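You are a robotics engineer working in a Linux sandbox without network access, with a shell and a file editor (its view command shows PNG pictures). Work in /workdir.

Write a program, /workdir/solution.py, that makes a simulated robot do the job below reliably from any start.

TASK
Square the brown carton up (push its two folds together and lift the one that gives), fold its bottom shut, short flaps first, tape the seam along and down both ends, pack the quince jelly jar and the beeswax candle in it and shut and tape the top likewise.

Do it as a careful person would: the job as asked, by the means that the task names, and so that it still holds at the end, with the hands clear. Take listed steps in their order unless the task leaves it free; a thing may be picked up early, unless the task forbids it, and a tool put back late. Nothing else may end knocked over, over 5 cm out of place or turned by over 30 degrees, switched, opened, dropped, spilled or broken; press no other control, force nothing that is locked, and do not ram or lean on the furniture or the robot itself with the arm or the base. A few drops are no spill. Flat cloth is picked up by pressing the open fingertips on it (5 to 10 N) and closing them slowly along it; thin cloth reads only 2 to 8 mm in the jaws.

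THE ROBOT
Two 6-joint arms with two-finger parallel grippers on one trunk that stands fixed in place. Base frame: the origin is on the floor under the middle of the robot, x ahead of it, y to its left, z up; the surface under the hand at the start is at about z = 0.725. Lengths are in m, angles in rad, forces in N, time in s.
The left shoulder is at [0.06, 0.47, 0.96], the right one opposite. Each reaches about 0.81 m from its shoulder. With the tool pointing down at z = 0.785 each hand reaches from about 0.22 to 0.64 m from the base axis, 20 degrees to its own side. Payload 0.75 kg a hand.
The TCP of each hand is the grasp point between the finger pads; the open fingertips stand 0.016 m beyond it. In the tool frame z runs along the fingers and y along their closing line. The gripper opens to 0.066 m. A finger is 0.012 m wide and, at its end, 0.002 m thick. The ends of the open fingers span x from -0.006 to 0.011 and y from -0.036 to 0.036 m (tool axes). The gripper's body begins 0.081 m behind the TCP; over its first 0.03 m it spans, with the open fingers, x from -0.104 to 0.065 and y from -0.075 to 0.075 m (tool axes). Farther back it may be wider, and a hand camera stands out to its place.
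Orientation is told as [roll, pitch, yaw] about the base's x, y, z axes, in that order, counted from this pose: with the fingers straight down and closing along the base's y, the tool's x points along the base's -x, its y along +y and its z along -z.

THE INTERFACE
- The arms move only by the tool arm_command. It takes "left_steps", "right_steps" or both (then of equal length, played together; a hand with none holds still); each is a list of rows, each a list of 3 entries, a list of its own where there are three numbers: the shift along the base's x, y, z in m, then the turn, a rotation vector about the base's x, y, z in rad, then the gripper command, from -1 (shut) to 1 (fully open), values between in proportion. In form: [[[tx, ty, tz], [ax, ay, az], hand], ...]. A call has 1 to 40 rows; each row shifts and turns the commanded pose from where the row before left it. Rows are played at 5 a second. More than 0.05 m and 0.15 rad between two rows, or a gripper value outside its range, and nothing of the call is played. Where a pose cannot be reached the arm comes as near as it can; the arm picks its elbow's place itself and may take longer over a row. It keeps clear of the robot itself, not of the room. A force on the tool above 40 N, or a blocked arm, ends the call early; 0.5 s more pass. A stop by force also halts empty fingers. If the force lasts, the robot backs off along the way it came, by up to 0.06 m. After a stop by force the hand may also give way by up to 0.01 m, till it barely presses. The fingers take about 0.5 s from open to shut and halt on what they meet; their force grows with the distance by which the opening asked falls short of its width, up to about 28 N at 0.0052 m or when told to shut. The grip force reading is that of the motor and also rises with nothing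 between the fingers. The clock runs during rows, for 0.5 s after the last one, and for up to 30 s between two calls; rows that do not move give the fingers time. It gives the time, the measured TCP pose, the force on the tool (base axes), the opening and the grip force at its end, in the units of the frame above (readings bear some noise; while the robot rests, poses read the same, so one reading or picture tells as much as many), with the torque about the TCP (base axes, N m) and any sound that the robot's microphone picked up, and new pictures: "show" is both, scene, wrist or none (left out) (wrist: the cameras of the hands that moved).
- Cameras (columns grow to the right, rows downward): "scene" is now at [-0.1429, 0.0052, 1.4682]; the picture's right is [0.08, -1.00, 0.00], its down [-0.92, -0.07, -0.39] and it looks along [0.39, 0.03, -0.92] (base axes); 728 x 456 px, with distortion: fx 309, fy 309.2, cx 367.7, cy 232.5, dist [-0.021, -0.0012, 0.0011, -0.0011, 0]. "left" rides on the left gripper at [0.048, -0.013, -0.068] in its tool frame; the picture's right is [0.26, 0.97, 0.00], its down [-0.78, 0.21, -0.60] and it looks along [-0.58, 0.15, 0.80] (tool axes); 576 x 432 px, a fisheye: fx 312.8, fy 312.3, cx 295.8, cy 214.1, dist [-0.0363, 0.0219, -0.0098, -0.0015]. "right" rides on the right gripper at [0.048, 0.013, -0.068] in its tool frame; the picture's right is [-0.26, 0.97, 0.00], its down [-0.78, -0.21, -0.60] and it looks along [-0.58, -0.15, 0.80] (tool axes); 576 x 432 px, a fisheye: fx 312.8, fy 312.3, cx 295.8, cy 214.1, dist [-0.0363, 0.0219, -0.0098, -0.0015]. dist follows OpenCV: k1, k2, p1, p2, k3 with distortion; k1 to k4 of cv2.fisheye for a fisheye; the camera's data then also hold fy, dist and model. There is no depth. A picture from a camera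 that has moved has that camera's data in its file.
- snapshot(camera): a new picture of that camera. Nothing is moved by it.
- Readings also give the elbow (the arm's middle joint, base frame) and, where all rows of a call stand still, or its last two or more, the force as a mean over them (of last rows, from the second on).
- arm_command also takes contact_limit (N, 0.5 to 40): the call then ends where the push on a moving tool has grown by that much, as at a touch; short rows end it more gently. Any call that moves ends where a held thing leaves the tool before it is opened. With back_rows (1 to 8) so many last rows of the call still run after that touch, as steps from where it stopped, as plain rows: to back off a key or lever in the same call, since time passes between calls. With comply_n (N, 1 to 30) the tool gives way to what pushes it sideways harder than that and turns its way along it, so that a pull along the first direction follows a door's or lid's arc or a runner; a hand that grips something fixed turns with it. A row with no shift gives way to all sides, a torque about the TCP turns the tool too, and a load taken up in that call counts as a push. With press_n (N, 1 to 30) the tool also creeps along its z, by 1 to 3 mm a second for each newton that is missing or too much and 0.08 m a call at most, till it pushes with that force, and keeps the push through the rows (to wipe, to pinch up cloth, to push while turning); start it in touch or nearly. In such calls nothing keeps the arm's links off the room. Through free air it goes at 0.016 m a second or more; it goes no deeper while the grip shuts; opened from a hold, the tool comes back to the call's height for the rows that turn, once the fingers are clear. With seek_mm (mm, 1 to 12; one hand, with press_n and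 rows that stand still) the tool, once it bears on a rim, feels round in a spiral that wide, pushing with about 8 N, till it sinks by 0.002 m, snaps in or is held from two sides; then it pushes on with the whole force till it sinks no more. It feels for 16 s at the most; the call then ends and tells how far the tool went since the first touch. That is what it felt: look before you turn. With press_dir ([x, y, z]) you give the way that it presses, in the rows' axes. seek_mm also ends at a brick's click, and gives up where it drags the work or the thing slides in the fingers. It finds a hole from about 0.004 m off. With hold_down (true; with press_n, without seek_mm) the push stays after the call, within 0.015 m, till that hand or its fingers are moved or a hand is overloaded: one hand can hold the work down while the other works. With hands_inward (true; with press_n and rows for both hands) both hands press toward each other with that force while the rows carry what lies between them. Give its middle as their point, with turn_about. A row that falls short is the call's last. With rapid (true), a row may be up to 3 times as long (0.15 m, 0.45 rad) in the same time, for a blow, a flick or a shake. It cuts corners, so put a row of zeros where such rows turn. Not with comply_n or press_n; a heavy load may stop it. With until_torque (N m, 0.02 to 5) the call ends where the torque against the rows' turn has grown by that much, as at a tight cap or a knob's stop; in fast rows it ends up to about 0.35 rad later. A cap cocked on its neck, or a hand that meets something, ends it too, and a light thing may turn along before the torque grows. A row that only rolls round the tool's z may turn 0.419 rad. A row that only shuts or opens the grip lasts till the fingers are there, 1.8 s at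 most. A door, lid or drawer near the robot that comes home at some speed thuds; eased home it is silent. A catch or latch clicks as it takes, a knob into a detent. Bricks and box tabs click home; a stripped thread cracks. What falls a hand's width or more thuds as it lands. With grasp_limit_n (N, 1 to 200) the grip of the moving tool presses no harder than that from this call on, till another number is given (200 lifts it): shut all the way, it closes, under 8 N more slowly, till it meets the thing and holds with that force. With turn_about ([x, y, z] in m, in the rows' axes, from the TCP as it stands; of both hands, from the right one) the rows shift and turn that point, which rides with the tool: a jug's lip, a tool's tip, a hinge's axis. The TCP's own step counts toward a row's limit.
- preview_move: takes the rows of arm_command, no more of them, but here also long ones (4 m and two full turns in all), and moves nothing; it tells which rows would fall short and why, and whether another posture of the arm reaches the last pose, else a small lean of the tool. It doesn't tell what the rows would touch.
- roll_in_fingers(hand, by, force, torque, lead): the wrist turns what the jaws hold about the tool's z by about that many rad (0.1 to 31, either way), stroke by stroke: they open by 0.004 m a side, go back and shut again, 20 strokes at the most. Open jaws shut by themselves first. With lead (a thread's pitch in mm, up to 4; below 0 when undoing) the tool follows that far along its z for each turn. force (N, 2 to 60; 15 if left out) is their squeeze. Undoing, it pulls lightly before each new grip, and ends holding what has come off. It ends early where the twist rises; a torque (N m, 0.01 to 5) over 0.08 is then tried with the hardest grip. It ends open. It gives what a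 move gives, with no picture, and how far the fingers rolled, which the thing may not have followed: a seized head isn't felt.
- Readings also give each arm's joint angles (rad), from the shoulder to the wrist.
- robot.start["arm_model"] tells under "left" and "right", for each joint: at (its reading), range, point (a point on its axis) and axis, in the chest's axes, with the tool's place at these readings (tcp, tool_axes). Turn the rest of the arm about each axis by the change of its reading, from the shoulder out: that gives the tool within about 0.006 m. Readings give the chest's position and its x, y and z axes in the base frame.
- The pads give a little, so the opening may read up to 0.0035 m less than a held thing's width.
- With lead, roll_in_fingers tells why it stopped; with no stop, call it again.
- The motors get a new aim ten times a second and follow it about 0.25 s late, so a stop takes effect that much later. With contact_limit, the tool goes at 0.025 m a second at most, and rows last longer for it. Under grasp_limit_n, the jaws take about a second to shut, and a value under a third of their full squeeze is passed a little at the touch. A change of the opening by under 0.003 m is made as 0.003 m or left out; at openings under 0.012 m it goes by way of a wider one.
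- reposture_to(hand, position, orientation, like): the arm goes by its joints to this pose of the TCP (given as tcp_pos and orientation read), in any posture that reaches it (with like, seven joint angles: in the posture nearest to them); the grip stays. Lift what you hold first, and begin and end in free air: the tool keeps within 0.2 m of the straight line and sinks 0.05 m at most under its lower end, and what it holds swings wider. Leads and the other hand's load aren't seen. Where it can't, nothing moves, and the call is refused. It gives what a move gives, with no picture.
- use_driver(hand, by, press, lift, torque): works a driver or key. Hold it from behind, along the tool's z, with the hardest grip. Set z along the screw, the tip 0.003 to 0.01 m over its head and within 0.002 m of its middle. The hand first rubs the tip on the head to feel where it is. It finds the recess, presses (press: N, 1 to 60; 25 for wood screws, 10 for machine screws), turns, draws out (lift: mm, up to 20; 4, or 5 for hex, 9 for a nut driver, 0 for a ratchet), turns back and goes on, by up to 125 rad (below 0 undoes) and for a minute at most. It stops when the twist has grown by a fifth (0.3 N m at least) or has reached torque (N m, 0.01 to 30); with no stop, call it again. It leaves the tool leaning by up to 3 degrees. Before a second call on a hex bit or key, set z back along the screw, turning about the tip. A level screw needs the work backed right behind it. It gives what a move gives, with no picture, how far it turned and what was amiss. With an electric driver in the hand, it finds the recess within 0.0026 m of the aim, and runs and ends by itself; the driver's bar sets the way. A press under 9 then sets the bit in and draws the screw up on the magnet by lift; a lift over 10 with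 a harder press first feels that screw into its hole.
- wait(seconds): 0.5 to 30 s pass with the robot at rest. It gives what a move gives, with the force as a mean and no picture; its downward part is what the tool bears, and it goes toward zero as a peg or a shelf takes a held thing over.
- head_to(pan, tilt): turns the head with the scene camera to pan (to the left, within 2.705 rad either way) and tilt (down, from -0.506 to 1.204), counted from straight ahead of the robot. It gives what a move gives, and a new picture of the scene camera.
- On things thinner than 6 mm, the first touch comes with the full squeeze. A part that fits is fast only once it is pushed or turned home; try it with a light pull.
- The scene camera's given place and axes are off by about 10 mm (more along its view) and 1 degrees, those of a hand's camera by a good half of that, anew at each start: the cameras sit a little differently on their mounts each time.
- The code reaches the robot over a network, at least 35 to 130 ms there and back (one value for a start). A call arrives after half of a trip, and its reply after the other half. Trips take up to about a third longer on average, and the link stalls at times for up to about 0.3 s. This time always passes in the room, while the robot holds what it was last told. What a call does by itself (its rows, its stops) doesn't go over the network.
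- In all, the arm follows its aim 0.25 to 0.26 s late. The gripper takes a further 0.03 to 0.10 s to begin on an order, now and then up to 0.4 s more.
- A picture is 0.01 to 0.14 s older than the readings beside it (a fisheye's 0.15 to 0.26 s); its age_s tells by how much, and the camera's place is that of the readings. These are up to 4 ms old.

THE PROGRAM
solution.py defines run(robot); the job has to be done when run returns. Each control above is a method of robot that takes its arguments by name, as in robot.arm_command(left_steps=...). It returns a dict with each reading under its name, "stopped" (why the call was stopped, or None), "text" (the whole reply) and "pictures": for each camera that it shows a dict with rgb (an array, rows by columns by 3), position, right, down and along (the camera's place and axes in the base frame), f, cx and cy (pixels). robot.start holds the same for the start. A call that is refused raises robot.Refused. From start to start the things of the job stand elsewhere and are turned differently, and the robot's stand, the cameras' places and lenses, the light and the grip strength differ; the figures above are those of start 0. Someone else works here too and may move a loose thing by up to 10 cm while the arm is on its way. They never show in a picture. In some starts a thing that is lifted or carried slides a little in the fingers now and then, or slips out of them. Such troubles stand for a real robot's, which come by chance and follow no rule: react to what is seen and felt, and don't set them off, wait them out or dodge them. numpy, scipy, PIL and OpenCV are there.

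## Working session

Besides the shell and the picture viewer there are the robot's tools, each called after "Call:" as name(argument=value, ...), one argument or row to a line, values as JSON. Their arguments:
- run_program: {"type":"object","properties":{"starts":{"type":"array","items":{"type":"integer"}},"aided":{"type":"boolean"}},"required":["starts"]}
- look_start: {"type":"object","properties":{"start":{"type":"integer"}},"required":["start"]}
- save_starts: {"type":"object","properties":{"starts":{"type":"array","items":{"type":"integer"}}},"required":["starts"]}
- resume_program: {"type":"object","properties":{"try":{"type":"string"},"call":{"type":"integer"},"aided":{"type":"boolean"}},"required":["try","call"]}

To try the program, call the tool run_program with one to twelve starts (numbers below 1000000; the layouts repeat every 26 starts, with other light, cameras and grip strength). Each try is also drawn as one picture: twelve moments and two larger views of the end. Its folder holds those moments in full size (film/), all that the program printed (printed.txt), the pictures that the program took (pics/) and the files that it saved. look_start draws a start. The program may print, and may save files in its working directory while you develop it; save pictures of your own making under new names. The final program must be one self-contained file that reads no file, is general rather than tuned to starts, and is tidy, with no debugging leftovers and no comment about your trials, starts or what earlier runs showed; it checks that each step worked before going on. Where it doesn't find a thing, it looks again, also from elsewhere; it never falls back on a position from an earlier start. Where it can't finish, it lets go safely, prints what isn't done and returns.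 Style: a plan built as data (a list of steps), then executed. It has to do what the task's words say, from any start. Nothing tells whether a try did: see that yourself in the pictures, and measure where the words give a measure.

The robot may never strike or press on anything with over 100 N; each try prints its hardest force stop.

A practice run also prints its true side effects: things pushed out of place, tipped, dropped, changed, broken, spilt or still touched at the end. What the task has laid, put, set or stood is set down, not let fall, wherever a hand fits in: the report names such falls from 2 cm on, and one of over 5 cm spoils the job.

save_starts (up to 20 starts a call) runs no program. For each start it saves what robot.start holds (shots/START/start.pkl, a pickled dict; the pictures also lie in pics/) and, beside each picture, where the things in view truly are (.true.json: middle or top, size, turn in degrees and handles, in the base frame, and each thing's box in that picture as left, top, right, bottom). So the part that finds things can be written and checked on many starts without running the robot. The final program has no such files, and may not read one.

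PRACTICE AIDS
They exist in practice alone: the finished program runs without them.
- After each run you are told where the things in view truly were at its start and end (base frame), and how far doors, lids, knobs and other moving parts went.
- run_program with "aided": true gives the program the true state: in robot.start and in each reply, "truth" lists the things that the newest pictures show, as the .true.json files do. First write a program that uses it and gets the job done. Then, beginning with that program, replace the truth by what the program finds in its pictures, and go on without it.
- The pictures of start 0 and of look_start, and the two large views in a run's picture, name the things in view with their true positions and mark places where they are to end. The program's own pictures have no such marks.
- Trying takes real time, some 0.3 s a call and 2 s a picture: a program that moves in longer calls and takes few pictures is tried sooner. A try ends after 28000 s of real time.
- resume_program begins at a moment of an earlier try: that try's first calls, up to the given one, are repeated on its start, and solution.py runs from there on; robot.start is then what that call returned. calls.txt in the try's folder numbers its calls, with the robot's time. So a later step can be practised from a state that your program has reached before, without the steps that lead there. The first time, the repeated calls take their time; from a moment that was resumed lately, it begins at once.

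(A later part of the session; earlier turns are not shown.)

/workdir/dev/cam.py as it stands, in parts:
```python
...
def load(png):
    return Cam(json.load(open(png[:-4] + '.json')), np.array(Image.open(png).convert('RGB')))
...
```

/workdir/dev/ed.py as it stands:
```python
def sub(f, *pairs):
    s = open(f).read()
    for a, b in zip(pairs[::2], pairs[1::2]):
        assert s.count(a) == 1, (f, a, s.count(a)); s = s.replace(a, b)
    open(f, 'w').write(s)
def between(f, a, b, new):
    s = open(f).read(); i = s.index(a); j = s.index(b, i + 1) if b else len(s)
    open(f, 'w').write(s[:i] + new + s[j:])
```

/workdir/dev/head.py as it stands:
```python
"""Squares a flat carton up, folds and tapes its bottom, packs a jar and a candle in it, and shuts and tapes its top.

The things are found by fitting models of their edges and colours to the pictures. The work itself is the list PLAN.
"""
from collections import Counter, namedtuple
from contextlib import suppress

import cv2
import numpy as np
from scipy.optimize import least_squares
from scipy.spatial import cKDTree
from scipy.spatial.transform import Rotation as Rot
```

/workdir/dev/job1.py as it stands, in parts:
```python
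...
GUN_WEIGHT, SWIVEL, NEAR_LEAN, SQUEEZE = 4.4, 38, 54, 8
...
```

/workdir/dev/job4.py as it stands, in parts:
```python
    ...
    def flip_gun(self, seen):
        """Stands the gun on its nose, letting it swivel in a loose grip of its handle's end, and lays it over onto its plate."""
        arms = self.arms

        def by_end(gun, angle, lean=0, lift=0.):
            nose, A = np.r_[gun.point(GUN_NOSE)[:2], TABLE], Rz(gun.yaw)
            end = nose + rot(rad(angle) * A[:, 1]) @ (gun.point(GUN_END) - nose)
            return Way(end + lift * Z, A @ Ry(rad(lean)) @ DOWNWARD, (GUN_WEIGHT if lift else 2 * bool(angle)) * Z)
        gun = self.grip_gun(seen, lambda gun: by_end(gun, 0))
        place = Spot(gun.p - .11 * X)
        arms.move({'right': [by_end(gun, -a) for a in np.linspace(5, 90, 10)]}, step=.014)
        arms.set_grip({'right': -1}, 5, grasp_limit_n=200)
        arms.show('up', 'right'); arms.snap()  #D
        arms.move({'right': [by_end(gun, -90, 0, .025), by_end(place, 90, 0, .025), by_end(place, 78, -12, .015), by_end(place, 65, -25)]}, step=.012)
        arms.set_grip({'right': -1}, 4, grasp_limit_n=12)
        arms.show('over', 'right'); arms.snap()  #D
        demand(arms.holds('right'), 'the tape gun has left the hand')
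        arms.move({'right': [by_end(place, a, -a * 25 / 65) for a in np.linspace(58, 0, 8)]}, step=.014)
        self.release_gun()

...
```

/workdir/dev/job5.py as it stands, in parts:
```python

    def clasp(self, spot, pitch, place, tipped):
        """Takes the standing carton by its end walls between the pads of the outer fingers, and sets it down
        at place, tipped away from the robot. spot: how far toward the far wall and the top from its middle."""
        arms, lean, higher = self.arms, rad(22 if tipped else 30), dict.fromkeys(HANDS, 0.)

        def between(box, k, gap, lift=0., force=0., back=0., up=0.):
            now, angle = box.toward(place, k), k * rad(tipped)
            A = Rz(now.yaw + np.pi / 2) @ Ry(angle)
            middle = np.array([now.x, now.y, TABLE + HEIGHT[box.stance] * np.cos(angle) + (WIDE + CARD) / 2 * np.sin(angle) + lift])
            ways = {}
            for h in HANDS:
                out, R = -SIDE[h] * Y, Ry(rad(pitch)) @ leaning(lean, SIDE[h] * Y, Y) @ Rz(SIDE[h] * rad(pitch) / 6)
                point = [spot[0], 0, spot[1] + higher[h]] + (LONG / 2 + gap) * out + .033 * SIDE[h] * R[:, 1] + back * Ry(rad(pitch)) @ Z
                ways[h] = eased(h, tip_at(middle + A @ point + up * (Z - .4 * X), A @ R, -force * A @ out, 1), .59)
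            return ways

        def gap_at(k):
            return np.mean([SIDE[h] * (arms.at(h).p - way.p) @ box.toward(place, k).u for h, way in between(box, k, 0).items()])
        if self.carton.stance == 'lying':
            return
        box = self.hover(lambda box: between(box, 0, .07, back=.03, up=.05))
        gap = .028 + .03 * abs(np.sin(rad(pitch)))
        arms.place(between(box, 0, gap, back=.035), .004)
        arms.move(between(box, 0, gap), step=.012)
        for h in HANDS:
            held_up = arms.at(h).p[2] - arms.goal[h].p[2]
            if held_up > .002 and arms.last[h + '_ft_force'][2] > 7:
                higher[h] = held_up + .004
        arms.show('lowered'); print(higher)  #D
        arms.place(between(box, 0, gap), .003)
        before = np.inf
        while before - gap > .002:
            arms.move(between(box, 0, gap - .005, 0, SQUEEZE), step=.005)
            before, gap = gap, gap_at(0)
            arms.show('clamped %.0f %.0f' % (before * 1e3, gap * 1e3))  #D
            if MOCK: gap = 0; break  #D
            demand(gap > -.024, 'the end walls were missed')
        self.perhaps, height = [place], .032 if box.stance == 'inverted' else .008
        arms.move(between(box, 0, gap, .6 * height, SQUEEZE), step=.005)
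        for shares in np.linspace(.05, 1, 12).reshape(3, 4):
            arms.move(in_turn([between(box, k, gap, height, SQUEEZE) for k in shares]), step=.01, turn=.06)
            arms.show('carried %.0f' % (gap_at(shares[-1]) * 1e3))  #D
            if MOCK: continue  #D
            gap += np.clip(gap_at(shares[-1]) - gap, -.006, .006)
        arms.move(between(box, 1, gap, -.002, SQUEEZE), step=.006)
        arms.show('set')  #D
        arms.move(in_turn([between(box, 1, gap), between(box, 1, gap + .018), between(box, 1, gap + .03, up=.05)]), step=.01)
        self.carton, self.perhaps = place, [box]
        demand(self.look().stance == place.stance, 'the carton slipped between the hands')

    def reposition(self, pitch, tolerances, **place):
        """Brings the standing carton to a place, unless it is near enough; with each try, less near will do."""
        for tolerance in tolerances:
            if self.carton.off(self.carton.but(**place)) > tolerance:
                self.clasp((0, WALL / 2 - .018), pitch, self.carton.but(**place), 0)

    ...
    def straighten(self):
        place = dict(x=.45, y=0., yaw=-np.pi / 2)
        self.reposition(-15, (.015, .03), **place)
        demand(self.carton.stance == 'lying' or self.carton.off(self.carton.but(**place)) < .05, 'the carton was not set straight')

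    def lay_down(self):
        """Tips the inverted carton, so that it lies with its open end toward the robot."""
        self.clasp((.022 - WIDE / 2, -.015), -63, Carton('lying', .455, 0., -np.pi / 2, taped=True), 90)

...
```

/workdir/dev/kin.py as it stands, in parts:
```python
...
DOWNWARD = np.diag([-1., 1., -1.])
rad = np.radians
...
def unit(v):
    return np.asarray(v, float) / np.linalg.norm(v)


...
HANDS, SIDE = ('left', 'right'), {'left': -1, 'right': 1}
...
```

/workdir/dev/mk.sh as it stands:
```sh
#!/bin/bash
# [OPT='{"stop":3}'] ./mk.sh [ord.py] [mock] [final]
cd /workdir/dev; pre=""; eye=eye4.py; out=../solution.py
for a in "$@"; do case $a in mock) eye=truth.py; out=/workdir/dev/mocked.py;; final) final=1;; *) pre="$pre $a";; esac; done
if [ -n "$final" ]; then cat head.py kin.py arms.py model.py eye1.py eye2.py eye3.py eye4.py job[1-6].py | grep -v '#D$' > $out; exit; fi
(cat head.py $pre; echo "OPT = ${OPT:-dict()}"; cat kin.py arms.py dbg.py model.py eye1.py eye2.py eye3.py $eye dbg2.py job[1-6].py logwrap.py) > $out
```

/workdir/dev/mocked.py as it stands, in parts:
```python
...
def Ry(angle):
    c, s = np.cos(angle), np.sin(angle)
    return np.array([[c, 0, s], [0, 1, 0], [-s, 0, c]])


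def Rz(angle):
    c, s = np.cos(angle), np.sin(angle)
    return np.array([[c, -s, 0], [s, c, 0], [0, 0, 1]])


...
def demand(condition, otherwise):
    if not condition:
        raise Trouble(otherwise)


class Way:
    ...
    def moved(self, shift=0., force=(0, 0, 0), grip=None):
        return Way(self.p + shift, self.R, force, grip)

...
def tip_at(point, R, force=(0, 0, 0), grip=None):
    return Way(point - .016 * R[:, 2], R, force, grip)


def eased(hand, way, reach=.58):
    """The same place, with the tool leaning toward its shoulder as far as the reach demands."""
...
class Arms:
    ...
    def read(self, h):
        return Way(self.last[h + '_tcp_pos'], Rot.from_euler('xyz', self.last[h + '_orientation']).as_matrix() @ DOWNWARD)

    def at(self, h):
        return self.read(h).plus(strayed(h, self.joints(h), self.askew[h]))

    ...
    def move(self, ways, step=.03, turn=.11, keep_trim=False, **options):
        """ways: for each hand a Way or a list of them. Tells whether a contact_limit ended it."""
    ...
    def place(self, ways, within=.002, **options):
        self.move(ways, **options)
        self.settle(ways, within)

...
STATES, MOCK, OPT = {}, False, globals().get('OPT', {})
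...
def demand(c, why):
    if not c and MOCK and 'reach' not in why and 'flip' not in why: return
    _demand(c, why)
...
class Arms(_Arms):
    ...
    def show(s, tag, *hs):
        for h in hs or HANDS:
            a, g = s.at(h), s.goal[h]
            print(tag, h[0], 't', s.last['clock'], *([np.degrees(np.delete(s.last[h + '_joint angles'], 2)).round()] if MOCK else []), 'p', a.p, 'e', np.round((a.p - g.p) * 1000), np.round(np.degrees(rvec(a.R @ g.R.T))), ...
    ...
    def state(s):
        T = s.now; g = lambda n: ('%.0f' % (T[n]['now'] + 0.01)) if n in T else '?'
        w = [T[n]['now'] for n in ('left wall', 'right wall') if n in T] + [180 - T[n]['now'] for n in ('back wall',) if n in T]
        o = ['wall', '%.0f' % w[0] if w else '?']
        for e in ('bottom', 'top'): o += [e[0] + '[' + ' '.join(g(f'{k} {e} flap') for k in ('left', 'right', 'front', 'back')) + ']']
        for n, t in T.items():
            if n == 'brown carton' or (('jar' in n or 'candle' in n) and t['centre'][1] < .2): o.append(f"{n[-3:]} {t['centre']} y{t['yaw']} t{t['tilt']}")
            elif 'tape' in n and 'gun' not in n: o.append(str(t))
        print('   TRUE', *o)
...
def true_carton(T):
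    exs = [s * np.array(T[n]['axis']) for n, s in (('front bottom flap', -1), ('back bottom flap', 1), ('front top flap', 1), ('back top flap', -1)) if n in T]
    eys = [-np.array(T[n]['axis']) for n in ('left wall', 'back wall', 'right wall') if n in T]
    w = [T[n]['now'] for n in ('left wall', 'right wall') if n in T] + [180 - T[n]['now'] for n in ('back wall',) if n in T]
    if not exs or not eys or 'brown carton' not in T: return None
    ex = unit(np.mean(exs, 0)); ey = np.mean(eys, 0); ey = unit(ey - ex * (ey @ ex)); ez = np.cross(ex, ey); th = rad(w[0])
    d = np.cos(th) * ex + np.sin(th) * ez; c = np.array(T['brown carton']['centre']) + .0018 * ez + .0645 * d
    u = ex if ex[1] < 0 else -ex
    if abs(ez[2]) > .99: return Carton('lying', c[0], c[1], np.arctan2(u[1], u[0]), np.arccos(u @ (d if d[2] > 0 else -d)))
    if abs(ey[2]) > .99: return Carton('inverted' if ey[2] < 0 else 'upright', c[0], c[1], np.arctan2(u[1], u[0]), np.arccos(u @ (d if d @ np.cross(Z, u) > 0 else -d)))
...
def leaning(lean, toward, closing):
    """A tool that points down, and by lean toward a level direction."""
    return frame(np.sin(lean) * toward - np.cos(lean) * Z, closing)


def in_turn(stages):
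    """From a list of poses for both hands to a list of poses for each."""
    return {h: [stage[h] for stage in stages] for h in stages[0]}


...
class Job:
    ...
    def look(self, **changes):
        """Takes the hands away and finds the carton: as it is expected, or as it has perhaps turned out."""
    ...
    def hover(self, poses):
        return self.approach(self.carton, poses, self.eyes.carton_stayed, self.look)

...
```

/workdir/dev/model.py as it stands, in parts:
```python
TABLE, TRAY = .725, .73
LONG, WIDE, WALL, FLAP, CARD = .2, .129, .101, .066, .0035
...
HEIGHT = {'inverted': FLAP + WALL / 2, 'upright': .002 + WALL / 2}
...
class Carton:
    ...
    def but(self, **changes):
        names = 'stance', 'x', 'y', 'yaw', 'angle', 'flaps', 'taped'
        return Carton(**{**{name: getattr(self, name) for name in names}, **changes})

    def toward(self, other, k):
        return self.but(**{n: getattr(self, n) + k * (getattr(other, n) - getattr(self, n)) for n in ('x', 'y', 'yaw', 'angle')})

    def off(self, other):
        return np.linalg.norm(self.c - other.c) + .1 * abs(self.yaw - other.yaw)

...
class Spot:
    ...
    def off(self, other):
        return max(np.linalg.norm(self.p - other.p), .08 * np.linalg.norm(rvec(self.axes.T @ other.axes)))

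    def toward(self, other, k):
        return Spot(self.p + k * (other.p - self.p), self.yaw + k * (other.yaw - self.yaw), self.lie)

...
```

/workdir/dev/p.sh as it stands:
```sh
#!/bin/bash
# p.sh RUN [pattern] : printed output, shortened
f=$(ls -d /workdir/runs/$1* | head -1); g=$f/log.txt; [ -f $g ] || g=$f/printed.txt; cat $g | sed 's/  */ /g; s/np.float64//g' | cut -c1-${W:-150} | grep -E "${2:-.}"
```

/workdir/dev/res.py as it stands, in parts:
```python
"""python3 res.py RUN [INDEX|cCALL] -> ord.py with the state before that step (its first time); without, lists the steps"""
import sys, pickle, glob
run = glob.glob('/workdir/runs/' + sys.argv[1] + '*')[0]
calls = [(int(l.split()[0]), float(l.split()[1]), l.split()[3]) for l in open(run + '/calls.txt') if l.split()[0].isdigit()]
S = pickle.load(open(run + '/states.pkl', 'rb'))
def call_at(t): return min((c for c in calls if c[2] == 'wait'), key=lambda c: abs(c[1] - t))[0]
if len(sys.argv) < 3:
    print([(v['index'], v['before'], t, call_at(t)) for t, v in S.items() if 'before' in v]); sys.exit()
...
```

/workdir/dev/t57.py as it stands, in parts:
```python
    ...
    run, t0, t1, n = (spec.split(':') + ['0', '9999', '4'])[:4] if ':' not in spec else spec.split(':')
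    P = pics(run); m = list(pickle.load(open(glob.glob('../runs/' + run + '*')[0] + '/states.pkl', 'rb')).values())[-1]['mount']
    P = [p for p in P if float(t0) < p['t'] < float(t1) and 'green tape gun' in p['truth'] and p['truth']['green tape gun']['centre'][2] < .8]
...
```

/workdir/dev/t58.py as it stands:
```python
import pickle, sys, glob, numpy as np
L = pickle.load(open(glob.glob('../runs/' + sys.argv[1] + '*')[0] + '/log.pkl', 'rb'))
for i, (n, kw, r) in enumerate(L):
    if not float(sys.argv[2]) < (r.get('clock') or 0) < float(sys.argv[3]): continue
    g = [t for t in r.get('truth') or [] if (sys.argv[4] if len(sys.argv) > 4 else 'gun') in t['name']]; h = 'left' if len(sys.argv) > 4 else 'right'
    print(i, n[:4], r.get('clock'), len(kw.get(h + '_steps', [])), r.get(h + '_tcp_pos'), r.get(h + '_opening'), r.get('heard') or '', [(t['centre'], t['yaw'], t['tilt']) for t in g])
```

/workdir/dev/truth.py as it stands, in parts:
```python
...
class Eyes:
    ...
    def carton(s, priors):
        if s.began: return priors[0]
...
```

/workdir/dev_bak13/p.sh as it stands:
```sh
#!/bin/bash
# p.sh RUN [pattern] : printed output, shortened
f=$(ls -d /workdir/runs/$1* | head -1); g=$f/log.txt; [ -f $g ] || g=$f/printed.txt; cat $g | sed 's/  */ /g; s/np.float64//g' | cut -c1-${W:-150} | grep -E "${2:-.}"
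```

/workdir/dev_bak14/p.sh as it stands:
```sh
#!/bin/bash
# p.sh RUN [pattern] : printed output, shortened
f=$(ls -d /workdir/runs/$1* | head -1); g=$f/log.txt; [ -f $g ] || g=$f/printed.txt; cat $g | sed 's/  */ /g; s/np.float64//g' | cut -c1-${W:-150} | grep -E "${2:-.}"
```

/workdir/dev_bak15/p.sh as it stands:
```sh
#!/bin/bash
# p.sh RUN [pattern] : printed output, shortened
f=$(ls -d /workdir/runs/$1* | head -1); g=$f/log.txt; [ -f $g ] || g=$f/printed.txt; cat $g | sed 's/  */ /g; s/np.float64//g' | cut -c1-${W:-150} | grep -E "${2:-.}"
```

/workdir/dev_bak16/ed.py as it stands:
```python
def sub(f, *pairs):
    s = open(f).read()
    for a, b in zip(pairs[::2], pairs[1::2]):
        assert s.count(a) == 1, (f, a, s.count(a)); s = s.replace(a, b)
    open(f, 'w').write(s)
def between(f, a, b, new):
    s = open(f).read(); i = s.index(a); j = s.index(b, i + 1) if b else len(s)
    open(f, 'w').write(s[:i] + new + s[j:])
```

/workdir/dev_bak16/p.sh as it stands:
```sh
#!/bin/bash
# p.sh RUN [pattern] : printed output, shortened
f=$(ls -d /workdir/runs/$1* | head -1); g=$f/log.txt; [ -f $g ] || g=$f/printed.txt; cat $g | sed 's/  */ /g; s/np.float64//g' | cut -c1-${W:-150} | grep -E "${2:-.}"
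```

```bash
cd /workdir/dev; W=170 ./p.sh 100 'seen gun|STEP|grip|\)\)|STOP|^up|^over|Setb'; python3 t58.py 100 424 460
```

```text
==== STEP 8 restore_gun t 380.4
 seen gun back [ 0.425 -0.448 0.753] yaw -30 q 3.46 err [-2. -1. 3.] -181 tilt 176
grip r t 397.4 p [ 0.485 -0.496 0.757] e [ 0. -0. -1.] [0. 0. 0.] F [-0.9, -0.8, 1.8] op 0.0224
 seen gun back [ 0.509 -0.384 0.753] yaw -2 q 3.22 err [-0. 0. 3.] -180 tilt 176
grip r t 434.4 p [ 0.642 -0.398 0.742] e [ -4. 0. -11.] [-0. 1. -0.] F [4.5, 0.1, 1.1] op 0.0221
up r t 445.0 p [ 0.351 -0.388 1.007] e [ 4. 2. 10.] [-0. -1. -0.] F [2.2, 0.0, -4.8] op 0.0217
over r t 453.7 p [ 0.442 -0.393 0.989] e [2. 2. 7.] [-0. -0. 0.] F [3.6, 1.3, -2.2] op 0.0218
 seen gun plate [ 0.388 -0.388 0.754] yaw -1 q 3.60 err [3. 1. 0.] -0 tilt 0
==== STEP 9 align t 468.9
==== STEP 10 hold_shut t 470.0
==== STEP 11 take_gun t 488.8
 seen gun plate [ 0.388 -0.388 0.754] yaw -1 q 3.61 err [3. 1. 0.] -0 tilt 0
grip r t 511.1 p [ 0.314 -0.399 0.746] e [ 1. -1. -1.] [-0. -0. 0.] F [0.6, -0.4, 2.6] op 0.0225
==== STEP 12 tape_far_end t 525.6
26 arm_ 424.3 1 [0.645, -0.3993, 0.802] 0.066  [([0.525, -0.378, 0.752], 178.0, 176)]
27 arm_ 425.1 1 [0.6449, -0.3998, 0.8044] 0.066  [([0.525, -0.378, 0.752], 178.0, 176)]
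28 arm_ 426.5 4 [0.6497, -0.3984, 0.7625] 0.066  [([0.525, -0.378, 0.752], 178.0, 176)]
29 arm_ 427.6 1 [0.6441, -0.399, 0.7501] 0.066  [([0.525, -0.378, 0.752], 178.0, 176)]
30 arm_ 428.4 1 [0.645, -0.3992, 0.7503] 0.066  [([0.525, -0.378, 0.752], 178.0, 176)]
31 arm_ 429.2 1 [0.643, -0.3988, 0.7442] 0.066  [([0.525, -0.378, 0.752], 178.0, 176)]
32 arm_ 434.4 8 [0.6419, -0.3983, 0.7412] 0.0221  [([0.525, -0.378, 0.752], 177.0, 176)]
33 arm_ 443.2 38 [0.3523, -0.3935, 1.0063] 0.0218  [([0.342, -0.376, 0.881], -8.0, 86)]
34 arm_ 445.0 5 [0.3523, -0.3934, 1.0063] 0.0217  [([0.342, -0.376, 0.881], -8.0, 86)]
36 arm_ 452.3 32 [0.4426, -0.3941, 0.9892] 0.0217  [([0.485, -0.381, 0.868], -1.0, 62)]
37 arm_ 453.7 4 [0.443, -0.3933, 0.9898] 0.0218  [([0.484, -0.381, 0.868], -2.0, 62)]
39 arm_ 459.3 24 [0.2634, -0.3917, 0.7633] 0.0218  [([0.372, -0.382, 0.758], -2.0, 6)]
```

```bash
cd /workdir/dev; python3 - <<'E'
from ed import *
sub('job4.py', "lambda gun: by_end(gun, 0))", "lambda gun: by_end(gun, 0, -18))", "by_end(gun, -a) for a", "by_end(gun, -a, a / 5 - 18) for a",
 "arms.move({'right': [by_end(place, a, -a * 25 / 65) for a in np.linspace(58, 0, 8)]}, step=.014)", "arms.place({'right': [by_end(place, a, -a * 25 / 65) for a in np.linspace(58, 0, 8)]}, .004, step=.014)")
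E
cat tc.py; for r in 097_start37 097_start40 097_start36; do echo $r; W=170 ./p.sh $r | awk '/STEP 17/&&!s{s=1} s==1{print} s==1&&/seen carton|Setback/{s=2}' | grep -v lowered; done
```

```text
"""python3 tc.py RUN t0 t1 : true carton and read fingertips in its frame"""
import sys, pickle, glob
exec(''.join(open(f).read() for f in ('head.py','kin.py','model.py')))
src = open('dbg2.py').read(); exec(src[:src.index('def _report')])
L = pickle.load(open(glob.glob('/workdir/runs/' + sys.argv[1] + '*')[0] + '/log.pkl', 'rb'))
for n, kw, r in L:
    if not r.get('truth') or 'right_tcp_pos' not in r or not float(sys.argv[2]) <= r['clock'] <= float(sys.argv[3]): continue
    T = {t['name'].replace('brown carton ', ''): t for t in r['truth']}; c = true_carton(T)
    e = 'top' if c and c.stance == 'upright' else 'bottom'
    fl = ' '.join('%3.0f' % T[f'{k} {e} flap']['now'] if f'{k} {e} flap' in T else '  ?' for k in ('left', 'right', 'front', 'back'))
    if not c: print(r['clock'], 'tilted', T.get('brown carton', {}).get('tilt'), fl); continue
    o = '%5.1f box %3.0f %3.0f %3.0f %3.0f t%d [%s]' % (r['clock'], c.x * 1e3, c.y * 1e3, np.degrees(c.yaw), np.degrees(c.angle), T['brown carton']['tilt'], fl)
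    A = np.array([c.u, np.cross(c.t, c.u), c.t])
    for h in HANDS:
        R = Rot.from_euler('xyz', r[h + '_orientation']).as_matrix() @ DOWNWARD
        o += ' %s %4.0f%4.0f%4.0f F%3.0f%3.0f%3.0f' % (h[0].upper(), *A @ (r[h + '_tcp_pos'] + .016 * R[:, 2] - c.top) * 1e3, *A @ r[h + '_ft_force'])
    print(o, r.get('heard') or '', (r.get('stopped') or '')[:30])
097_start37
==== STEP 17 lay_down t 564.5
 TRUE wall 87 b[104 105 91 91] t[0 0 1 ?] ton [0.377, -0.001, 0.841] y-90.0 t90
 stayed? 1 mm q 2.05
{'left': 0.0, 'right': 0.0}
clamped 55 34 l t 576.5 p [0.363 0.104 0.837] e [-10. -16. 4.] [ 0. -0. -3.] F [0.2, 1.3, 0.6] op 0.0658
clamped 55 34 r t 576.5 p [ 0.367 -0.116 0.838] e [-11. 15. 5.] [-0. -1. 2.] F [-1.1, -1.6, 1.3] op 0.066
clamped 34 12 l t 578.1 p [0.364 0.082 0.839] e [-10. -17. 5.] [-0. -0. -3.] F [-0.8, 1.6, 0.0] op 0.0658
clamped 34 12 r t 578.1 p [ 0.366 -0.094 0.838] e [-11. 16. 5.] [ 0. -1. 2.] F [-1.6, -1.2, 1.3] op 0.066
clamped 12 3 l t 579.8 p [0.374 0.073 0.838] e [-0. -5. 5.] [ 0. -0. -1.] F [-3.3, 11.9, 6.9] op 0.066
clamped 12 3 r t 579.8 p [ 0.374 -0.085 0.837] e [-3. 4. 4.] [-0. -1. 0.] F [-1.8, -10.0, 4.3] op 0.066
clamped 3 2 l t 580.8 p [0.381 0.072 0.837] e [7. 4. 3.] [ 0. -0. 1.] F [-4.8, 17.5, 9.3] op 0.066
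clamped 3 2 r t 580.8 p [ 0.382 -0.085 0.837] e [ 5. -5. 3.] [-0. -1. -1.] F [-2.5, -15.6, 6.2] op 0.066
carried 7 l t 585.2 p [0.385 0.078 0.909] e [ 3. 4. -7.] [1. 1. 1.] F [-1.1, 11.3, -2.1] op 0.066
carried 7 r t 585.2 p [ 0.389 -0.088 0.912] e [ 5. -6. -4.] [-1. 0. -2.] F [0.5, -12.6, -2.0] op 0.066
carried 5 l t 588.2 p [0.407 0.078 0.926] e [-2. -4. -3.] [1. 0. 0.] F [-3.2, 9.1, -1.1] op 0.066
carried 5 r t 588.2 p [ 0.406 -0.084 0.927] e [-4. 1. -3.] [-1. 0. -1.] F [-2.0, -10.2, -1.9] op 0.066
carried 5 l t 591.2 p [0.447 0.076 0.901] e [ 0. -5. 8.] [1. 0. 2.] F [-4.7, 12.7, 9.7] op 0.066
carried 5 r t 591.2 p [ 0.451 -0.087 0.895] e [ 4. -6. 2.] [-2. -0. -2.] F [-4.5, -14.9, 5.9] op 0.066
 STOP stopped in row 6 (left hand): the force on the tool passed its limit at 45 N (the readings are from after the 
Setback (lay it on its side): stopped in row 6 (left hand): the force on the tool passed its limit at 45 N (the readings are from after the stop); the commanded pose is n
097_start40
==== STEP 17 lay_down t 541.2
 TRUE wall 87 b[105 106 91 91] t[0 ? 1 0] ton [0.371, -0.001, 0.841] y-88.0 t90
 stayed? 0 mm q 2.04
{'left': 0.0, 'right': 0.0}
clamped 55 35 l t 551.9 p [0.357 0.108 0.839] e [-10. -15. 6.] [ 0. 0. -3.] F [0.1, 1.4, 0.5] op 0.0659
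clamped 55 35 r t 551.9 p [ 0.36 -0.114 0.838] e [-10. 14. 5.] [-1. -0. 3.] F [-0.3, -1.2, 1.5] op 0.0659
clamped 35 16 l t 553.3 p [0.357 0.089 0.841] e [-10. -14. 8.] [-0. -0. -3.] F [-0.4, 2.8, 0.9] op 0.0659
clamped 35 16 r t 553.3 p [ 0.359 -0.095 0.838] e [-11. 14. 5.] [-0. -0. 3.] F [-1.1, -1.9, 0.4] op 0.0659
clamped 16 3 l t 554.6 p [0.361 0.076 0.84 ] e [-6. -9. 7.] [ 0. -0. -2.] F [-2.0, 7.7, 3.8] op 0.0659
clamped 16 3 r t 554.6 p [ 0.363 -0.081 0.838] e [-7. 8. 4.] [-1. -0. 2.] F [-2.7, -7.8, 4.4] op 0.0659
clamped 3 2 l t 555.8 p [0.372 0.075 0.839] e [4. 4. 6.] [ 1. -0. 0.] F [-3.7, 16.2, 6.7] op 0.0659
clamped 3 2 r t 555.8 p [ 0.372 -0.08 0.837] e [ 3. -4. 3.] [-1. -0. -1.] F [-3.0, -15.0, 7.6] op 0.0659
carried 5 l t 560.1 p [0.382 0.079 0.913] e [ 5. 3. -3.] [1. 0. 1.] F [0.3, 9.9, -1.6] op 0.0659
carried 5 r t 560.1 p [ 0.381 -0.083 0.911] e [ 2. -3. -5.] [-2. 0. -1.] F [-0.2, -10.9, -2.3] op 0.0659
carried 3 l t 563.2 p [0.405 0.078 0.928] e [-1. -2. -1.] [ 1. 1. -0.] F [-3.6, 11.4, -0.3] op 0.0659
carried 3 r t 563.2 p [ 0.405 -0.08 0.926] e [-1. 1. -3.] [-1. 0. -0.] F [-2.1, -9.7, -1.7] op 0.0659
carried 3 l t 566.1 p [0.454 0.086 0.89 ] e [ 7. 7. -2.] [2. 0. 2.] F [-3.6, 15.6, 1.7] op 0.0659
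carried 3 r t 566.1 p [ 0.442 -0.072 0.902] e [-4. 7. 9.] [-1. 1. -1.] F [-5.3, -10.8, 9.9] op 0.0659
 STOP stopped in row 6 (right hand): the force on the tool passed its limit at 44 N (the readings are from after the
Setback (lay it on its side): stopped in row 6 (right hand): the force on the tool passed its limit at 44 N (the readings are from after the stop); the commanded pose is 
097_start36
==== STEP 17 lay_down t 557.5
 TRUE wall 87 b[112 113 91 91] t[0 0 1 ?] ton [0.373, 0.0, 0.841] y-86.0 t90
 stayed? 1 mm q 2.01
{'left': 0.0, 'right': 0.0}
clamped 55 34 l t 569.5 p [0.351 0.105 0.837] e [-10. -15. 4.] [ 0. -0. -3.] F [-0.5, 1.6, 1.3] op 0.0658
clamped 55 34 r t 569.5 p [ 0.369 -0.114 0.838] e [-10. 17. 5.] [-0. -1. 3.] F [-0.7, -1.9, 1.1] op 0.066
clamped 34 13 l t 571.0 p [0.353 0.084 0.84 ] e [ -9. -15. 6.] [-0. -0. -3.] F [-1.5, 1.9, 1.8] op 0.0658
clamped 34 13 r t 571.0 p [ 0.366 -0.094 0.839] e [-11. 16. 5.] [-0. -1. 3.] F [-0.1, -1.7, 0.9] op 0.066
clamped 13 5 l t 572.6 p [0.363 0.076 0.838] e [-1. -3. 4.] [ 0. -0. -0.] F [-3.3, 11.6, 4.2] op 0.066
clamped 13 5 r t 572.6 p [ 0.374 -0.086 0.837] e [-2. 4. 4.] [-0. -1. 1.] F [-2.8, -8.9, 5.9] op 0.066
clamped 5 4 l t 573.6 p [0.372 0.075 0.837] e [7. 5. 4.] [ 0. -0. 1.] F [-3.6, 16.2, 7.4] op 0.066
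clamped 5 4 r t 573.6 p [ 0.38 -0.085 0.837] e [ 4. -4. 4.] [-0. -1. -1.] F [-2.4, -14.8, 6.7] op 0.066
carried 5 l t 578.0 p [0.376 0.077 0.912] e [ 0. 0. -4.] [1. 0. 0.] F [0.1, 9.1, -2.2] op 0.066
carried 5 r t 578.0 p [ 0.385 -0.084 0.913] e [ 2. -1. -3.] [-1. -0. -0.] F [1.0, -8.9, -2.3] op 0.066
carried 4 l t 581.1 p [0.404 0.078 0.926] e [-1. -1. -3.] [1. 1. 1.] F [-3.1, 10.5, -1.0] op 0.066
carried 4 r t 581.1 p [ 0.41 -0.081 0.927] e [ 1. 1. -2.] [-1. -0. -0.] F [-2.2, -9.7, -0.1] op 0.066
carried 3 l t 584.1 p [0.448 0.079 0.889] e [ 1. -1. -4.] [2. 1. 1.] F [-4.7, 12.0, -1.0] op 0.066
carried 3 r t 584.1 p [ 0.447 -0.079 0.891] e [ 0. 1. -2.] [-2. -0. -1.] F [-4.6, -11.6, 1.7] op 0.066
set l t 585.9 p [0.45 0.08 0.863] e [3. 1. 4.] [1. 1. 1.] F [2.4, 9.9, 11.2] op 0.066
set r t 585.9 p [ 0.449 -0.079 0.864] e [ 2. -0. 5.] [-1. 0. -1.] F [-0.4, -13.0, 9.1] op 0.066
 seen carton lying [0.444 0.001] yaw -88 angle 93 [-0. 0. -0.] q 1.85 err [ 1. -0. 0. -1.]
```

```bash
cd /workdir/dev; cat > t59.py <<'E'
"""true pitch of the carton and pad places in its frame during lay_down"""
import sys, pickle, glob
exec(''.join(open(f).read() for f in ('head.py','kin.py','model.py')))
for run in sys.argv[1:]:
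    d = glob.glob('/workdir/runs/' + run + '*')[0]; L = pickle.load(open(d + '/log.pkl', 'rb')); S = pickle.load(open(d + '/states.pkl', 'rb'))
    ts = [t for t, v in S.items() if v.get('before') == 'lay_down']
    if not ts: continue
    t0 = ts[0]; print(run)
    for n, kw, r in L:
        if not r.get('truth') or 'right_tcp_pos' not in r or not t0 + 13 <= r['clock'] <= t0 + 34: continue
        T = {t['name'].replace('brown carton ', ''): t for t in r['truth']}
        exs = [s * np.array(T[n]['axis']) for n, s in (('front bottom flap', -1), ('back bottom flap', 1), ('front top flap', 1), ('back top flap', -1)) if n in T]
        eys = [-np.array(T[n]['axis']) for n in ('left wall', 'back wall', 'right wall') if n in T]
        w = [T[n]['now'] for n in ('left wall', 'right wall') if n in T] + [180 - T[n]['now'] for n in ('back wall',) if n in T]
        if not exs or not eys or 'brown carton' not in T: print(r['clock'], '?'); continue
        ex = unit(np.mean(exs, 0)); ey = np.mean(eys, 0); ey = unit(ey - ex * (ey @ ex)); ez = np.cross(ex, ey); th = rad(w[0])
        dd = np.cos(th) * ex + np.sin(th) * ez; c = np.array(T['brown carton']['centre']) + .0018 * ez + .0645 * dd
        t = -ey; u = ex if ex[1] < 0 else -ex; v = np.cross(t, u)
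        o = '%5.1f pitch %4.0f roll %3.0f c %4.0f %4.0f' % (r['clock'], np.degrees(np.arctan2(t[0], t[2])), np.degrees(np.arcsin(u[2])), c[0] * 1e3, c[2] * 1e3)
        for h in HANDS:
            R = Rot.from_euler('xyz', r[h + '_orientation']).as_matrix() @ DOWNWARD; pad = r[h + '_tcp_pos'] + .016 * R[:, 2] - .033 * SIDE[h] * R[:, 1]
            o += ' | %s pitch %4.0f at %4.0f %4.0f' % (h[0], np.degrees(np.arctan2(-R[0, 2], -R[2, 2])), (pad - c) @ v * 1e3, (pad - c) @ t * 1e3)
        print(o, r.get('heard') or '')
E
python3 t59.py 097_start37 097_start40 097_start36 097_start26 095_start19
```

```text
097_start37
578.1 pitch   -0 roll   0 c  443  841 | l pitch  -63 at  -55   -8 | r pitch  -63 at  -47   -9 
579.8 pitch   -0 roll   0 c  453  841 | l pitch  -64 at  -55   -8 | r pitch  -63 at  -51  -11 
580.8 pitch   -1 roll   0 c  459  841 | l pitch  -64 at  -55   -9 | r pitch  -64 at  -49  -10 
582.2 pitch    6 roll   1 c  457  848 | l pitch  -63 at  -55   -8 | r pitch  -63 at  -50  -10 
585.2 pitch   56 roll   2 c  448  853 | l pitch  -35 at  -58  -11 | r pitch  -35 at  -54  -13 
588.2 pitch   85 roll   2 c  435  842 | l pitch   -5 at  -62  -15 | r pitch   -4 at  -57  -17 
591.2 pitch  110 roll   0 c  436  807 | l pitch   26 at  -64  -15 | r pitch   26 at  -61  -18 
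593.1 pitch  111 roll   0 c  438  807 | l pitch   26 at  -63  -15 | r pitch   26 at  -44  -10 
594.3 pitch  111 roll   0 c  438  807 | l pitch   26 at  -63  -15 | r pitch   26 at  -44  -10 
595.8 pitch   86 roll -24 c  456  836 | l pitch   23 at  -60  -16 | r pitch   24 at -147   15 
097_start40
554.6 pitch   -0 roll   0 c  442  841 | l pitch  -63 at  -55   -6 | r pitch  -63 at  -55  -10 
555.8 pitch   -0 roll   0 c  451  841 | l pitch  -63 at  -54   -6 | r pitch  -63 at  -55  -11 
557.1 pitch    6 roll  -1 c  451  848 | l pitch  -62 at  -55   -6 | r pitch  -62 at  -57   -9 
560.1 pitch   55 roll  -2 c  441  855 | l pitch  -35 at  -52   -7 | r pitch  -34 at  -60  -14 
563.2 pitch   84 roll  -4 c  431  845 | l pitch   -4 at  -49   -7 | r pitch   -3 at  -64  -17 
566.1 pitch  108 roll  -2 c  434  810 | l pitch   25 at  -48   -6 | r pitch   27 at  -67  -17 
568.1 pitch  100 roll   0 c  440  802 | l pitch   26 at  -37   -2 | r pitch   28 at  -67  -16 
569.2 pitch  100 roll   0 c  440  802 | l pitch   26 at  -37   -2 | r pitch   28 at  -67  -16 
570.7 pitch   81 roll  -3 c  455  875 | l pitch   22 at  -52   10 | r pitch   26 at  -69  -15 
574.2 pitch   90 roll   0 c  486  794 | l pitch   -1 at -179 -210 | r pitch   -0 at -179  -50 thud
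097_start36
571.0 pitch   -0 roll   0 c  441  841 | l pitch  -64 at  -63   -6 | r pitch  -63 at  -46  -10 
572.6 pitch   -0 roll   0 c  448  841 | l pitch  -64 at  -61   -7 | r pitch  -63 at  -46  -11 
573.6 pitch   -0 roll   0 c  455  841 | l pitch  -65 at  -62   -7 | r pitch  -63 at  -46  -12 
575.0 pitch    7 roll   0 c  453  849 | l pitch  -64 at  -61   -8 | r pitch  -62 at  -46  -12 
578.0 pitch   64 roll   1 c  434  852 | l pitch  -37 at  -56  -11 | r pitch  -34 at  -51  -13 
581.1 pitch   95 roll  -1 c  421  847 | l pitch   -5 at  -49   -8 | r pitch   -3 at  -56  -15 
584.1 pitch  108 roll  -1 c  434  809 | l pitch   25 at  -47   -8 | r pitch   27 at  -61  -14 
585.9 pitch   90 roll   0 c  449  794 | l pitch   26 at  -37   -8 | r pitch   28 at  -48   -7 
588.5 pitch   90 roll   0 c  443  794 | l pitch   26 at  -79  -20 | r pitch   28 at  -89  -27 
589.4 pitch   90 roll   0 c  443  794 | l pitch   26 at -139  -19 | r pitch   28 at -150  -26 
097_start26
698.3 pitch   -0 roll   0 c  441  841 | l pitch  -64 at  -53  -12 | r pitch  -63 at  -50  -10 
699.7 pitch   -0 roll   0 c  449  841 | l pitch  -63 at  -53  -12 | r pitch  -63 at  -50  -10 
700.9 pitch   -0 roll   0 c  456  841 | l pitch  -64 at  -53  -13 | r pitch  -63 at  -51  -11 
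702.2 pitch    7 roll   0 c  454  848 | l pitch  -63 at  -52  -12 | r pitch  -62 at  -51  -10 
705.2 pitch   64 roll  -1 c  434  850 | l pitch  -35 at  -50  -11 | r pitch  -34 at  -54  -11 
708.2 pitch   96 roll  -1 c  420  844 | l pitch   -4 at  -53  -10 | r pitch   -4 at  -58  -13 
711.2 pitch  114 roll  -1 c  429  811 | l pitch   27 at  -54  -10 | r pitch   27 at  -60  -14 
712.9 pitch  116 roll   0 c  433  810 | l pitch   27 at  -44   -6 | r pitch   26 at  -47   -4 
715.5 pitch   90 roll   0 c  409  794 | l pitch   28 at  -87    5 | r pitch   27 at  -88   20 
716.5 pitch   90 roll   0 c  409  794 | l pitch   28 at -147    7 | r pitch   27 at -148   23 
095_start19
554.0 pitch   -0 roll   0 c  460  841 | l pitch  -63 at  -67   -8 | r pitch  -63 at  -40  -12 
555.4 pitch    6 roll   1 c  457  848 | l pitch  -63 at  -68   -8 | r pitch  -62 at  -36   -8 
558.7 pitch   59 roll   5 c  433  853 | l pitch  -35 at  -65  -10 | r pitch  -34 at  -29    6 
561.8 pitch   90 roll  12 c  418  858 | l pitch   -5 at  -62  -11 | r pitch   -3 at  -17   16 
564.8 pitch  114 roll  16 c  424  832 | l pitch   27 at  -61  -10 | r pitch   28 at  -10   13 
566.7 pitch  117 roll  11 c  433  827 | l pitch   26 at  -59   -9 | r pitch   26 at   -7   13 
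569.3 pitch   90 roll   0 c  433  794 | l pitch   27 at  -84  -44 | r pitch   28 at  -95   14 
570.4 pitch   90 roll   0 c  433  794 | l pitch   27 at -143  -42 | r pitch   28 at -155   15 
573.4 pitch   90 roll   0 c  433  794 | l pitch    0 at -178 -160 | r pitch   -0 at -177   -9 
```

```bash
cd /workdir/dev; cat > t60.py <<'E'
"""jumps of things between two readings while no hand is near"""
import pickle, glob, numpy as np, sys
for d in sorted(glob.glob('../runs/*/log.pkl')):
    if int(d.split('/')[2][:3]) < int(sys.argv[1]): continue
    L = pickle.load(open(d, 'rb')); last = {}; tcp = None
    for n, kw, r in L:
        if 'left_tcp_pos' not in r: continue
        now = np.array([r['left_tcp_pos'], r['right_tcp_pos']])
        for t in r.get('truth') or []:
            if t['name'] not in ('brown carton', 'green tape gun', 'quince jelly jar', 'beeswax candle', 'gift tray'): continue
            c = np.array(t['centre'])
            if t['name'] in last:
                c0, t0, p0 = last[t['name']]
                if np.linalg.norm(c - c0) > .012 and abs(c[2] - c0[2]) < .003 and r['clock'] - t0 < 12 and min(now[:, 2].min(), p0[:, 2].min()) > c[2] + .07 and c[2] < .85 and min(r['left_opening'], r['right_opening']) >= 0 and (np.linalg.norm(p0 - c, axis=1).min() > .2 or t['name'] != 'brown carton'):
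                    print(d.split('/')[2], t['name'], r['clock'], c0, (c - c0).round(3)[:2])
            last[t['name']] = c, r['clock'], now
E
python3 t60.py 60 | head -40
```

```text
061_start0 brown carton 77.8 [0.429 0.02  0.727] [0.022 0.001]
061_start0 brown carton 87.4 [0.451 0.021 0.727] [ 0.012 -0.004]
087_start21 brown carton 1119.3 [ 0.377 -0.081  0.841] [ 0.084 -0.106]
087_start4 brown carton 159.2 [0.352 0.026 0.727] [0.089 0.007]
087_start9 beeswax candle 889.1 [ 0.401 -0.062  0.759] [ 0.011 -0.007]
089_start17 brown carton 118.2 [0.335 0.077 0.727] [0.104 0.017]
089_start22 brown carton 138.2 [0.36  0.047 0.727] [0.084 0.002]
091_start22 brown carton 129.7 [0.36  0.039 0.727] [0.083 0.002]
091_start4 brown carton 129.3 [0.359 0.015 0.727] [0.082 0.003]
095_start19 brown carton 109.0 [0.36  0.025 0.727] [0.08  0.003]
097_start26 brown carton 296.9 [0.401 0.043 0.727] [0.043 0.002]
097_start37 brown carton 163.2 [0.36  0.005 0.727] [0.078 0.003]
097_start39 brown carton 176.0 [0.398 0.017 0.727] [0.045 0.007]
099_start39 brown carton 445.7 [ 0.35  -0.125  0.841] [0.004 0.013]
```

```bash
cd /workdir/dev; grep -E "stayed\? ([1-9][0-9]+) mm" ../runs/09*/log.txt | cut -c9- | head -20; grep -E "under hand" ../runs/09[5-7]*/log.txt | awk '{print $5}' | sort -n | head -4 | tr '\n' ' '; grep -h "^set " ../runs/09[57]*/log.txt | sed 's/.*F //' | awk '{printf "%s ", $3}'; echo; grep -h "^carried [0-9-]* [lr]" ../runs/097*/log.txt | sed 's/.*F //' | awk '{printf "%s ", $3}'
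```

```text
095_start19/log.txt:   stayed? 10 mm q 1.38
097_start26/log.txt:   stayed? 22 mm q 1.02
097_start37/log.txt:   stayed? 53 mm q 0.83
097_start37/log.txt:   stayed? 75 mm q 1.15
2.52 2.99 3.07 3.20 4.8] 3.3] 7.9] 6.5] 5.4] 7.8] 33.2] 15.7] 5.2] 2.3] 11.4] 29.6] 5.3] 2.7] 10.4] 12.1] 4.3] 3.5] 20.7] 21.8] 6.4] 2.6] 6.1] 7.9] 6.8] 3.6] 20.9] 21.3] 4.7] 2.5] 11.2] 9.1] 4.6] 1.4] 5.3] 2.8] 
-1.2] -1.2] -1.5] -0.6] -1.0] -1.7] -2.2] -2.5] -0.8] -0.5] -0.1] 3.8] -1.0] -0.9] -0.4] -0.4] -0.4] -0.9] -2.8] -1.8] -0.5] -2.0] 3.3] 3.0] -1.0] -1.8] -0.5] -1.3] -0.2] -1.2] -2.0] -3.0] -0.9] -1.6] -0.1] 2.7] -0.2] -1.5] -1.9] -1.2] -0.5] -0.2] -2.2] -2.3] -1.0] -0.1] -1.0] 1.7] -0.5] -1.1] -0.8] -1.3] -0.8] -1.1] -2.1] -2.0] -1.1] -1.9] 9.7] 5.9] 4.8] -2.5] -0.6] -0.9] -1.4] -2.2] -0.2] -1.1] -1.6] -2.3] -0.3] -1.7] 1.7] 9.9] 
```

```bash
cd /workdir/dev; python3 - <<'E'
from ed import *
s = open('job5.py').read(); i = s.index('    def clasp('); j = s.index('    def reposition')
open('job5.py', 'w').write(s[:i] + '''    def clasp(self, spot, pitch, place, tipped):
        """Takes the standing carton by its end walls between the pads of the outer fingers, and sets it down
        at place, tipped away from the robot. spot: how far toward the far wall and the top from its middle.
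        The hands make only a share of the tipping, since the carton swings ahead by its own weight."""
        arms, lean, higher = self.arms, rad(22 if tipped else 30), dict.fromkeys(HANDS, 0.)

        def between(box, k, gap, lift=0., force=0., back=0., up=0.):
            now, angle = box.toward(place, k), k * rad(tipped)
            A, ways = Rz(now.yaw + np.pi / 2) @ Ry(angle), {}
            middle = np.array([now.x, now.y, TABLE + HEIGHT[box.stance] * np.cos(angle) + (WIDE + CARD) / 2 * np.sin(angle) + lift])
            for h in HANDS:
                out, R = -SIDE[h] * Y, Ry(rad(pitch) - .37 * angle) @ leaning(lean, SIDE[h] * Y, Y) @ Rz(SIDE[h] * rad(pitch) / 6)
                point = [spot[0], 0, spot[1] + higher[h]] + (LONG / 2 + gap) * out + .033 * SIDE[h] * R[:, 1] + back * Ry(rad(pitch)) @ Z
                ways[h] = eased(h, tip_at(middle + A @ point + up * (Z - .4 * X), A @ R, -force * A @ out, 1), .59)
            return ways

        def gap_at(k):
            return np.mean([SIDE[h] * (arms.at(h).p - way.p) @ box.toward(place, k).u for h, way in between(box, k, 0).items()])

        def close_in(gap, before=np.inf):
            while before - gap > .002:
                arms.move(between(box, 0, gap - .005, 0, SQUEEZE), step=.005)
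                before, gap = gap, gap_at(0)
                if MOCK: return 0  #D
                demand(gap > -.024, 'the end walls were missed')
            arms.show('clamped %.0f' % (gap * 1e3))  #D
            return gap

        def carry(gap, height):
            arms.move(between(box, 0, gap, .6 * height, SQUEEZE), step=.005)
            for shares in np.linspace(.05, 1, 12).reshape(3, 4):
                arms.move(in_turn([between(box, k, gap, height, SQUEEZE) for k in shares]), step=.01, turn=.06)
                if MOCK: continue  #D
                gap += np.clip(gap_at(shares[-1]) - gap, -.006, .006)
            for lift in np.arange(height - .005, -.004, -.005):
                if sum(arms.last[h + '_ft_force'][2] for h in HANDS) < 10:
                    arms.move(between(box, 1, gap, lift, SQUEEZE), step=.006)
                    print('set', round(lift * 1e3), [arms.last[h + '_ft_force'][2] for h in HANDS])  #D
        box = self.hover(lambda box: between(box, 0, .07, back=.03, up=.05))
        room = .028 + .03 * abs(np.sin(rad(pitch)))
        arms.place(between(box, 0, room, back=.035), .004)
        arms.move(between(box, 0, room), step=.012)
        for h in HANDS:
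            held_up = arms.at(h).p[2] - arms.goal[h].p[2]
            if held_up > .002 and arms.last[h + '_ft_force'][2] > 7:
                higher[h] = held_up + .004
        arms.show('lowered'); print(higher)  #D
        arms.place(between(box, 0, room), .003)
        self.carton, self.perhaps = place, [box]
        try:
            carry(close_in(room), .032 if box.stance == 'inverted' else .008)
        finally:
            apart = unit(arms.at('right').p - arms.at('left').p)
            arms.move({h: [arms.at(h).moved(SIDE[h] * out * apart + up * (Z - .4 * X)) for out, up in ((0, 0), (.018, 0), (.03, .05))]
                       for h in HANDS}, step=.01)
        demand(self.look().stance == place.stance, 'the carton slipped between the hands')

''' + s[j:])
sub('job5.py', """        place = dict(x=.45, y=0., yaw=-np.pi / 2)
        self.reposition(-15, (.015, .03), **place)
        demand(self.carton.stance == 'lying' or self.carton.off(self.carton.but(**place)) < .05, 'the carton was not set straight')
""", """        if self.carton.stance == 'inverted':
            place = dict(x=.45, y=0., yaw=-np.pi / 2)
            self.reposition(-15, (.015, .03), **place)
            demand(self.carton.off(self.carton.but(**place)) < .05, 'the carton was not set straight')
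""", """        self.clasp((.022 - WIDE / 2, -.015)""", """        if self.carton.stance == 'inverted':
            self.clasp((.022 - WIDE / 2, -.015)""")
E
./mk.sh mock; NEAR=.008 python3 mock.py ../shots/7 | awk '/STEP 17/,/STEP 19/' | grep -v "^set\|^lowered" | cut -c1-200; python3 res.py 097_start37 17;  OPT='{"start":18,"stop":20}' ./mk.sh ord.py
```

```text
==== STEP 17 straighten t 371.1
{'left': 0.0, 'right': 0.0}
==== STEP 18 lay_down t 401.5
{'left': 0.0, 'right': 0.0}
==== STEP 19 stand t 431.4
try 097_start37 call 323 t 564.5
```

Call:
resume_program(
  try="097_start37",
  call=323,
  aided=true,
)

```text
start 37: the program ran to its end; ended at 644 s after 46 calls; force stops 0; side effects: none; picture: runs/101_start37/film.png
truly, at the start (base frame, m): brown carton middle [0.399, 0.006, 0.727], turned -116.0 degrees; quince jelly jar middle [0.428, 0.285, 0.763], turned -90.0 degrees; brown carton inside top [0.359, 0.025, 0.793], turned -116.0 degrees; beeswax candle middle [0.338, 0.284, 0.76], turned 0.0 degrees; brown carton back bottom flap middle [0.267, -0.075, 0.735], turned to 0.0 degrees (shut 90.0, open 0.0); brown carton back wall middle [0.342, -0.111, 0.735], turned to 178.0 degrees (shut 90.0, open 0.0); gift tray middle [0.383, 0.285, 0.732], turned -90.0 degrees; brown carton front bottom flap middle [0.323, 0.042, 0.727], turned to 0.0 degrees (shut 90.0, open 0.0); brown carton left bottom flap middle [0.342, 0.072, 0.733], turned to 0.0 degrees (shut 90.0, open 0.0); brown carton left wall middle [0.414, 0.037, 0.733], turned to 2.0 degrees (shut 90.0, open 0.0); brown carton back top flap middle [0.418, -0.148, 0.735], turned to 0.0 degrees (shut 90.0, open 0.0); brown carton front top flap middle [0.474, -0.031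, 0.727], turned to 0.0 degrees (shut 90.0, open 0.0); brown carton left top flap middle [0.486, 0.002, 0.733], turned to 0.0 degrees (shut 90.0, open 0.0); green tape gun middle [0.373, -0.318, 0.754], turned 0.0 degrees
truly, at the end (base frame, m): brown carton middle [0.406, 0.006, 0.777], turned -90.0 degrees; quince jelly jar middle [0.428, 0.285, 0.763], turned -90.0 degrees; brown carton inside top [0.339, 0.006, 0.733], turned -90.0 degrees; beeswax candle middle [0.338, 0.284, 0.76], turned 0.0 degrees; green tape gun middle [0.37, -0.325, 0.754], turned 0.0 degrees; gift tray middle [0.383, 0.285, 0.732], turned -90.0 degrees; brown carton left top flap middle [0.339, 0.104, 0.857], turned to 0.8 degrees (shut 90.0, open 0.0); brown carton right top flap middle [0.339, -0.1, 0.857], turned to -0.8 degrees (shut 90.0, open 0.0); brown carton left wall middle [0.339, 0.104, 0.777], turned to 87.0 degrees (shut 90.0, open 0.0); brown carton right wall middle [0.339, -0.099, 0.777], turned to 87.0 degrees (shut 90.0, open 0.0); brown carton left bottom flap middle [0.341, 0.072, 0.736], turned to 100.0 degrees (shut 90.0, open 0.0); brown carton right bottom flap middle [0.337, -0.067, 0.738], turned to 102.2 degrees (shut 90.0, open 0.0); brown carton front top flap middle [0.406, 0.006, 0.861], turned to -0.7 degrees (shut 90.0, open 0.0); brown carton back top flap middle [0.273, -0.001, 0.861], turned to 1.3 degrees (shut 90.0, open 0.0)
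truly, parts that move: brown carton back bottom flap turns from 90 (shut) to 0 (open) degrees: 0 at the start, 0 to 90.9 on the way, 90.7 at the end; brown carton back wall turns from 90 (shut) to 0 (open) degrees: 178 at the start, 55.2 to 178 on the way, 93 at the end; brown carton front bottom flap turns from 90 (shut) to 0 (open) degrees: 0 at the start, 0 to 91 on the way, 90.6 at the end; brown carton left bottom flap turns from 90 (shut) to 0 (open) degrees: 0 at the start, 0 to 172 on the way, 100 at the end; brown carton left wall turns from 90 (shut) to 0 (open) degrees: 2 at the start, 2 to 124.8 on the way, 87 at the end; brown carton back top flap turns from 90 (shut) to 0 (open) degrees: 0 at the start, -2.1 to 5.9 on the way, 1.3 at the end; brown carton front top flap turns from 90 (shut) to 0 (open) degrees: 0 at the start, -12.6 to 4.6 on the way, -0.7 at the end; brown carton left top flap turns from 90 (shut) to 0 (open) degrees: 0 at the start, 0 to 4.5 on the way, 0.8 at the end
```

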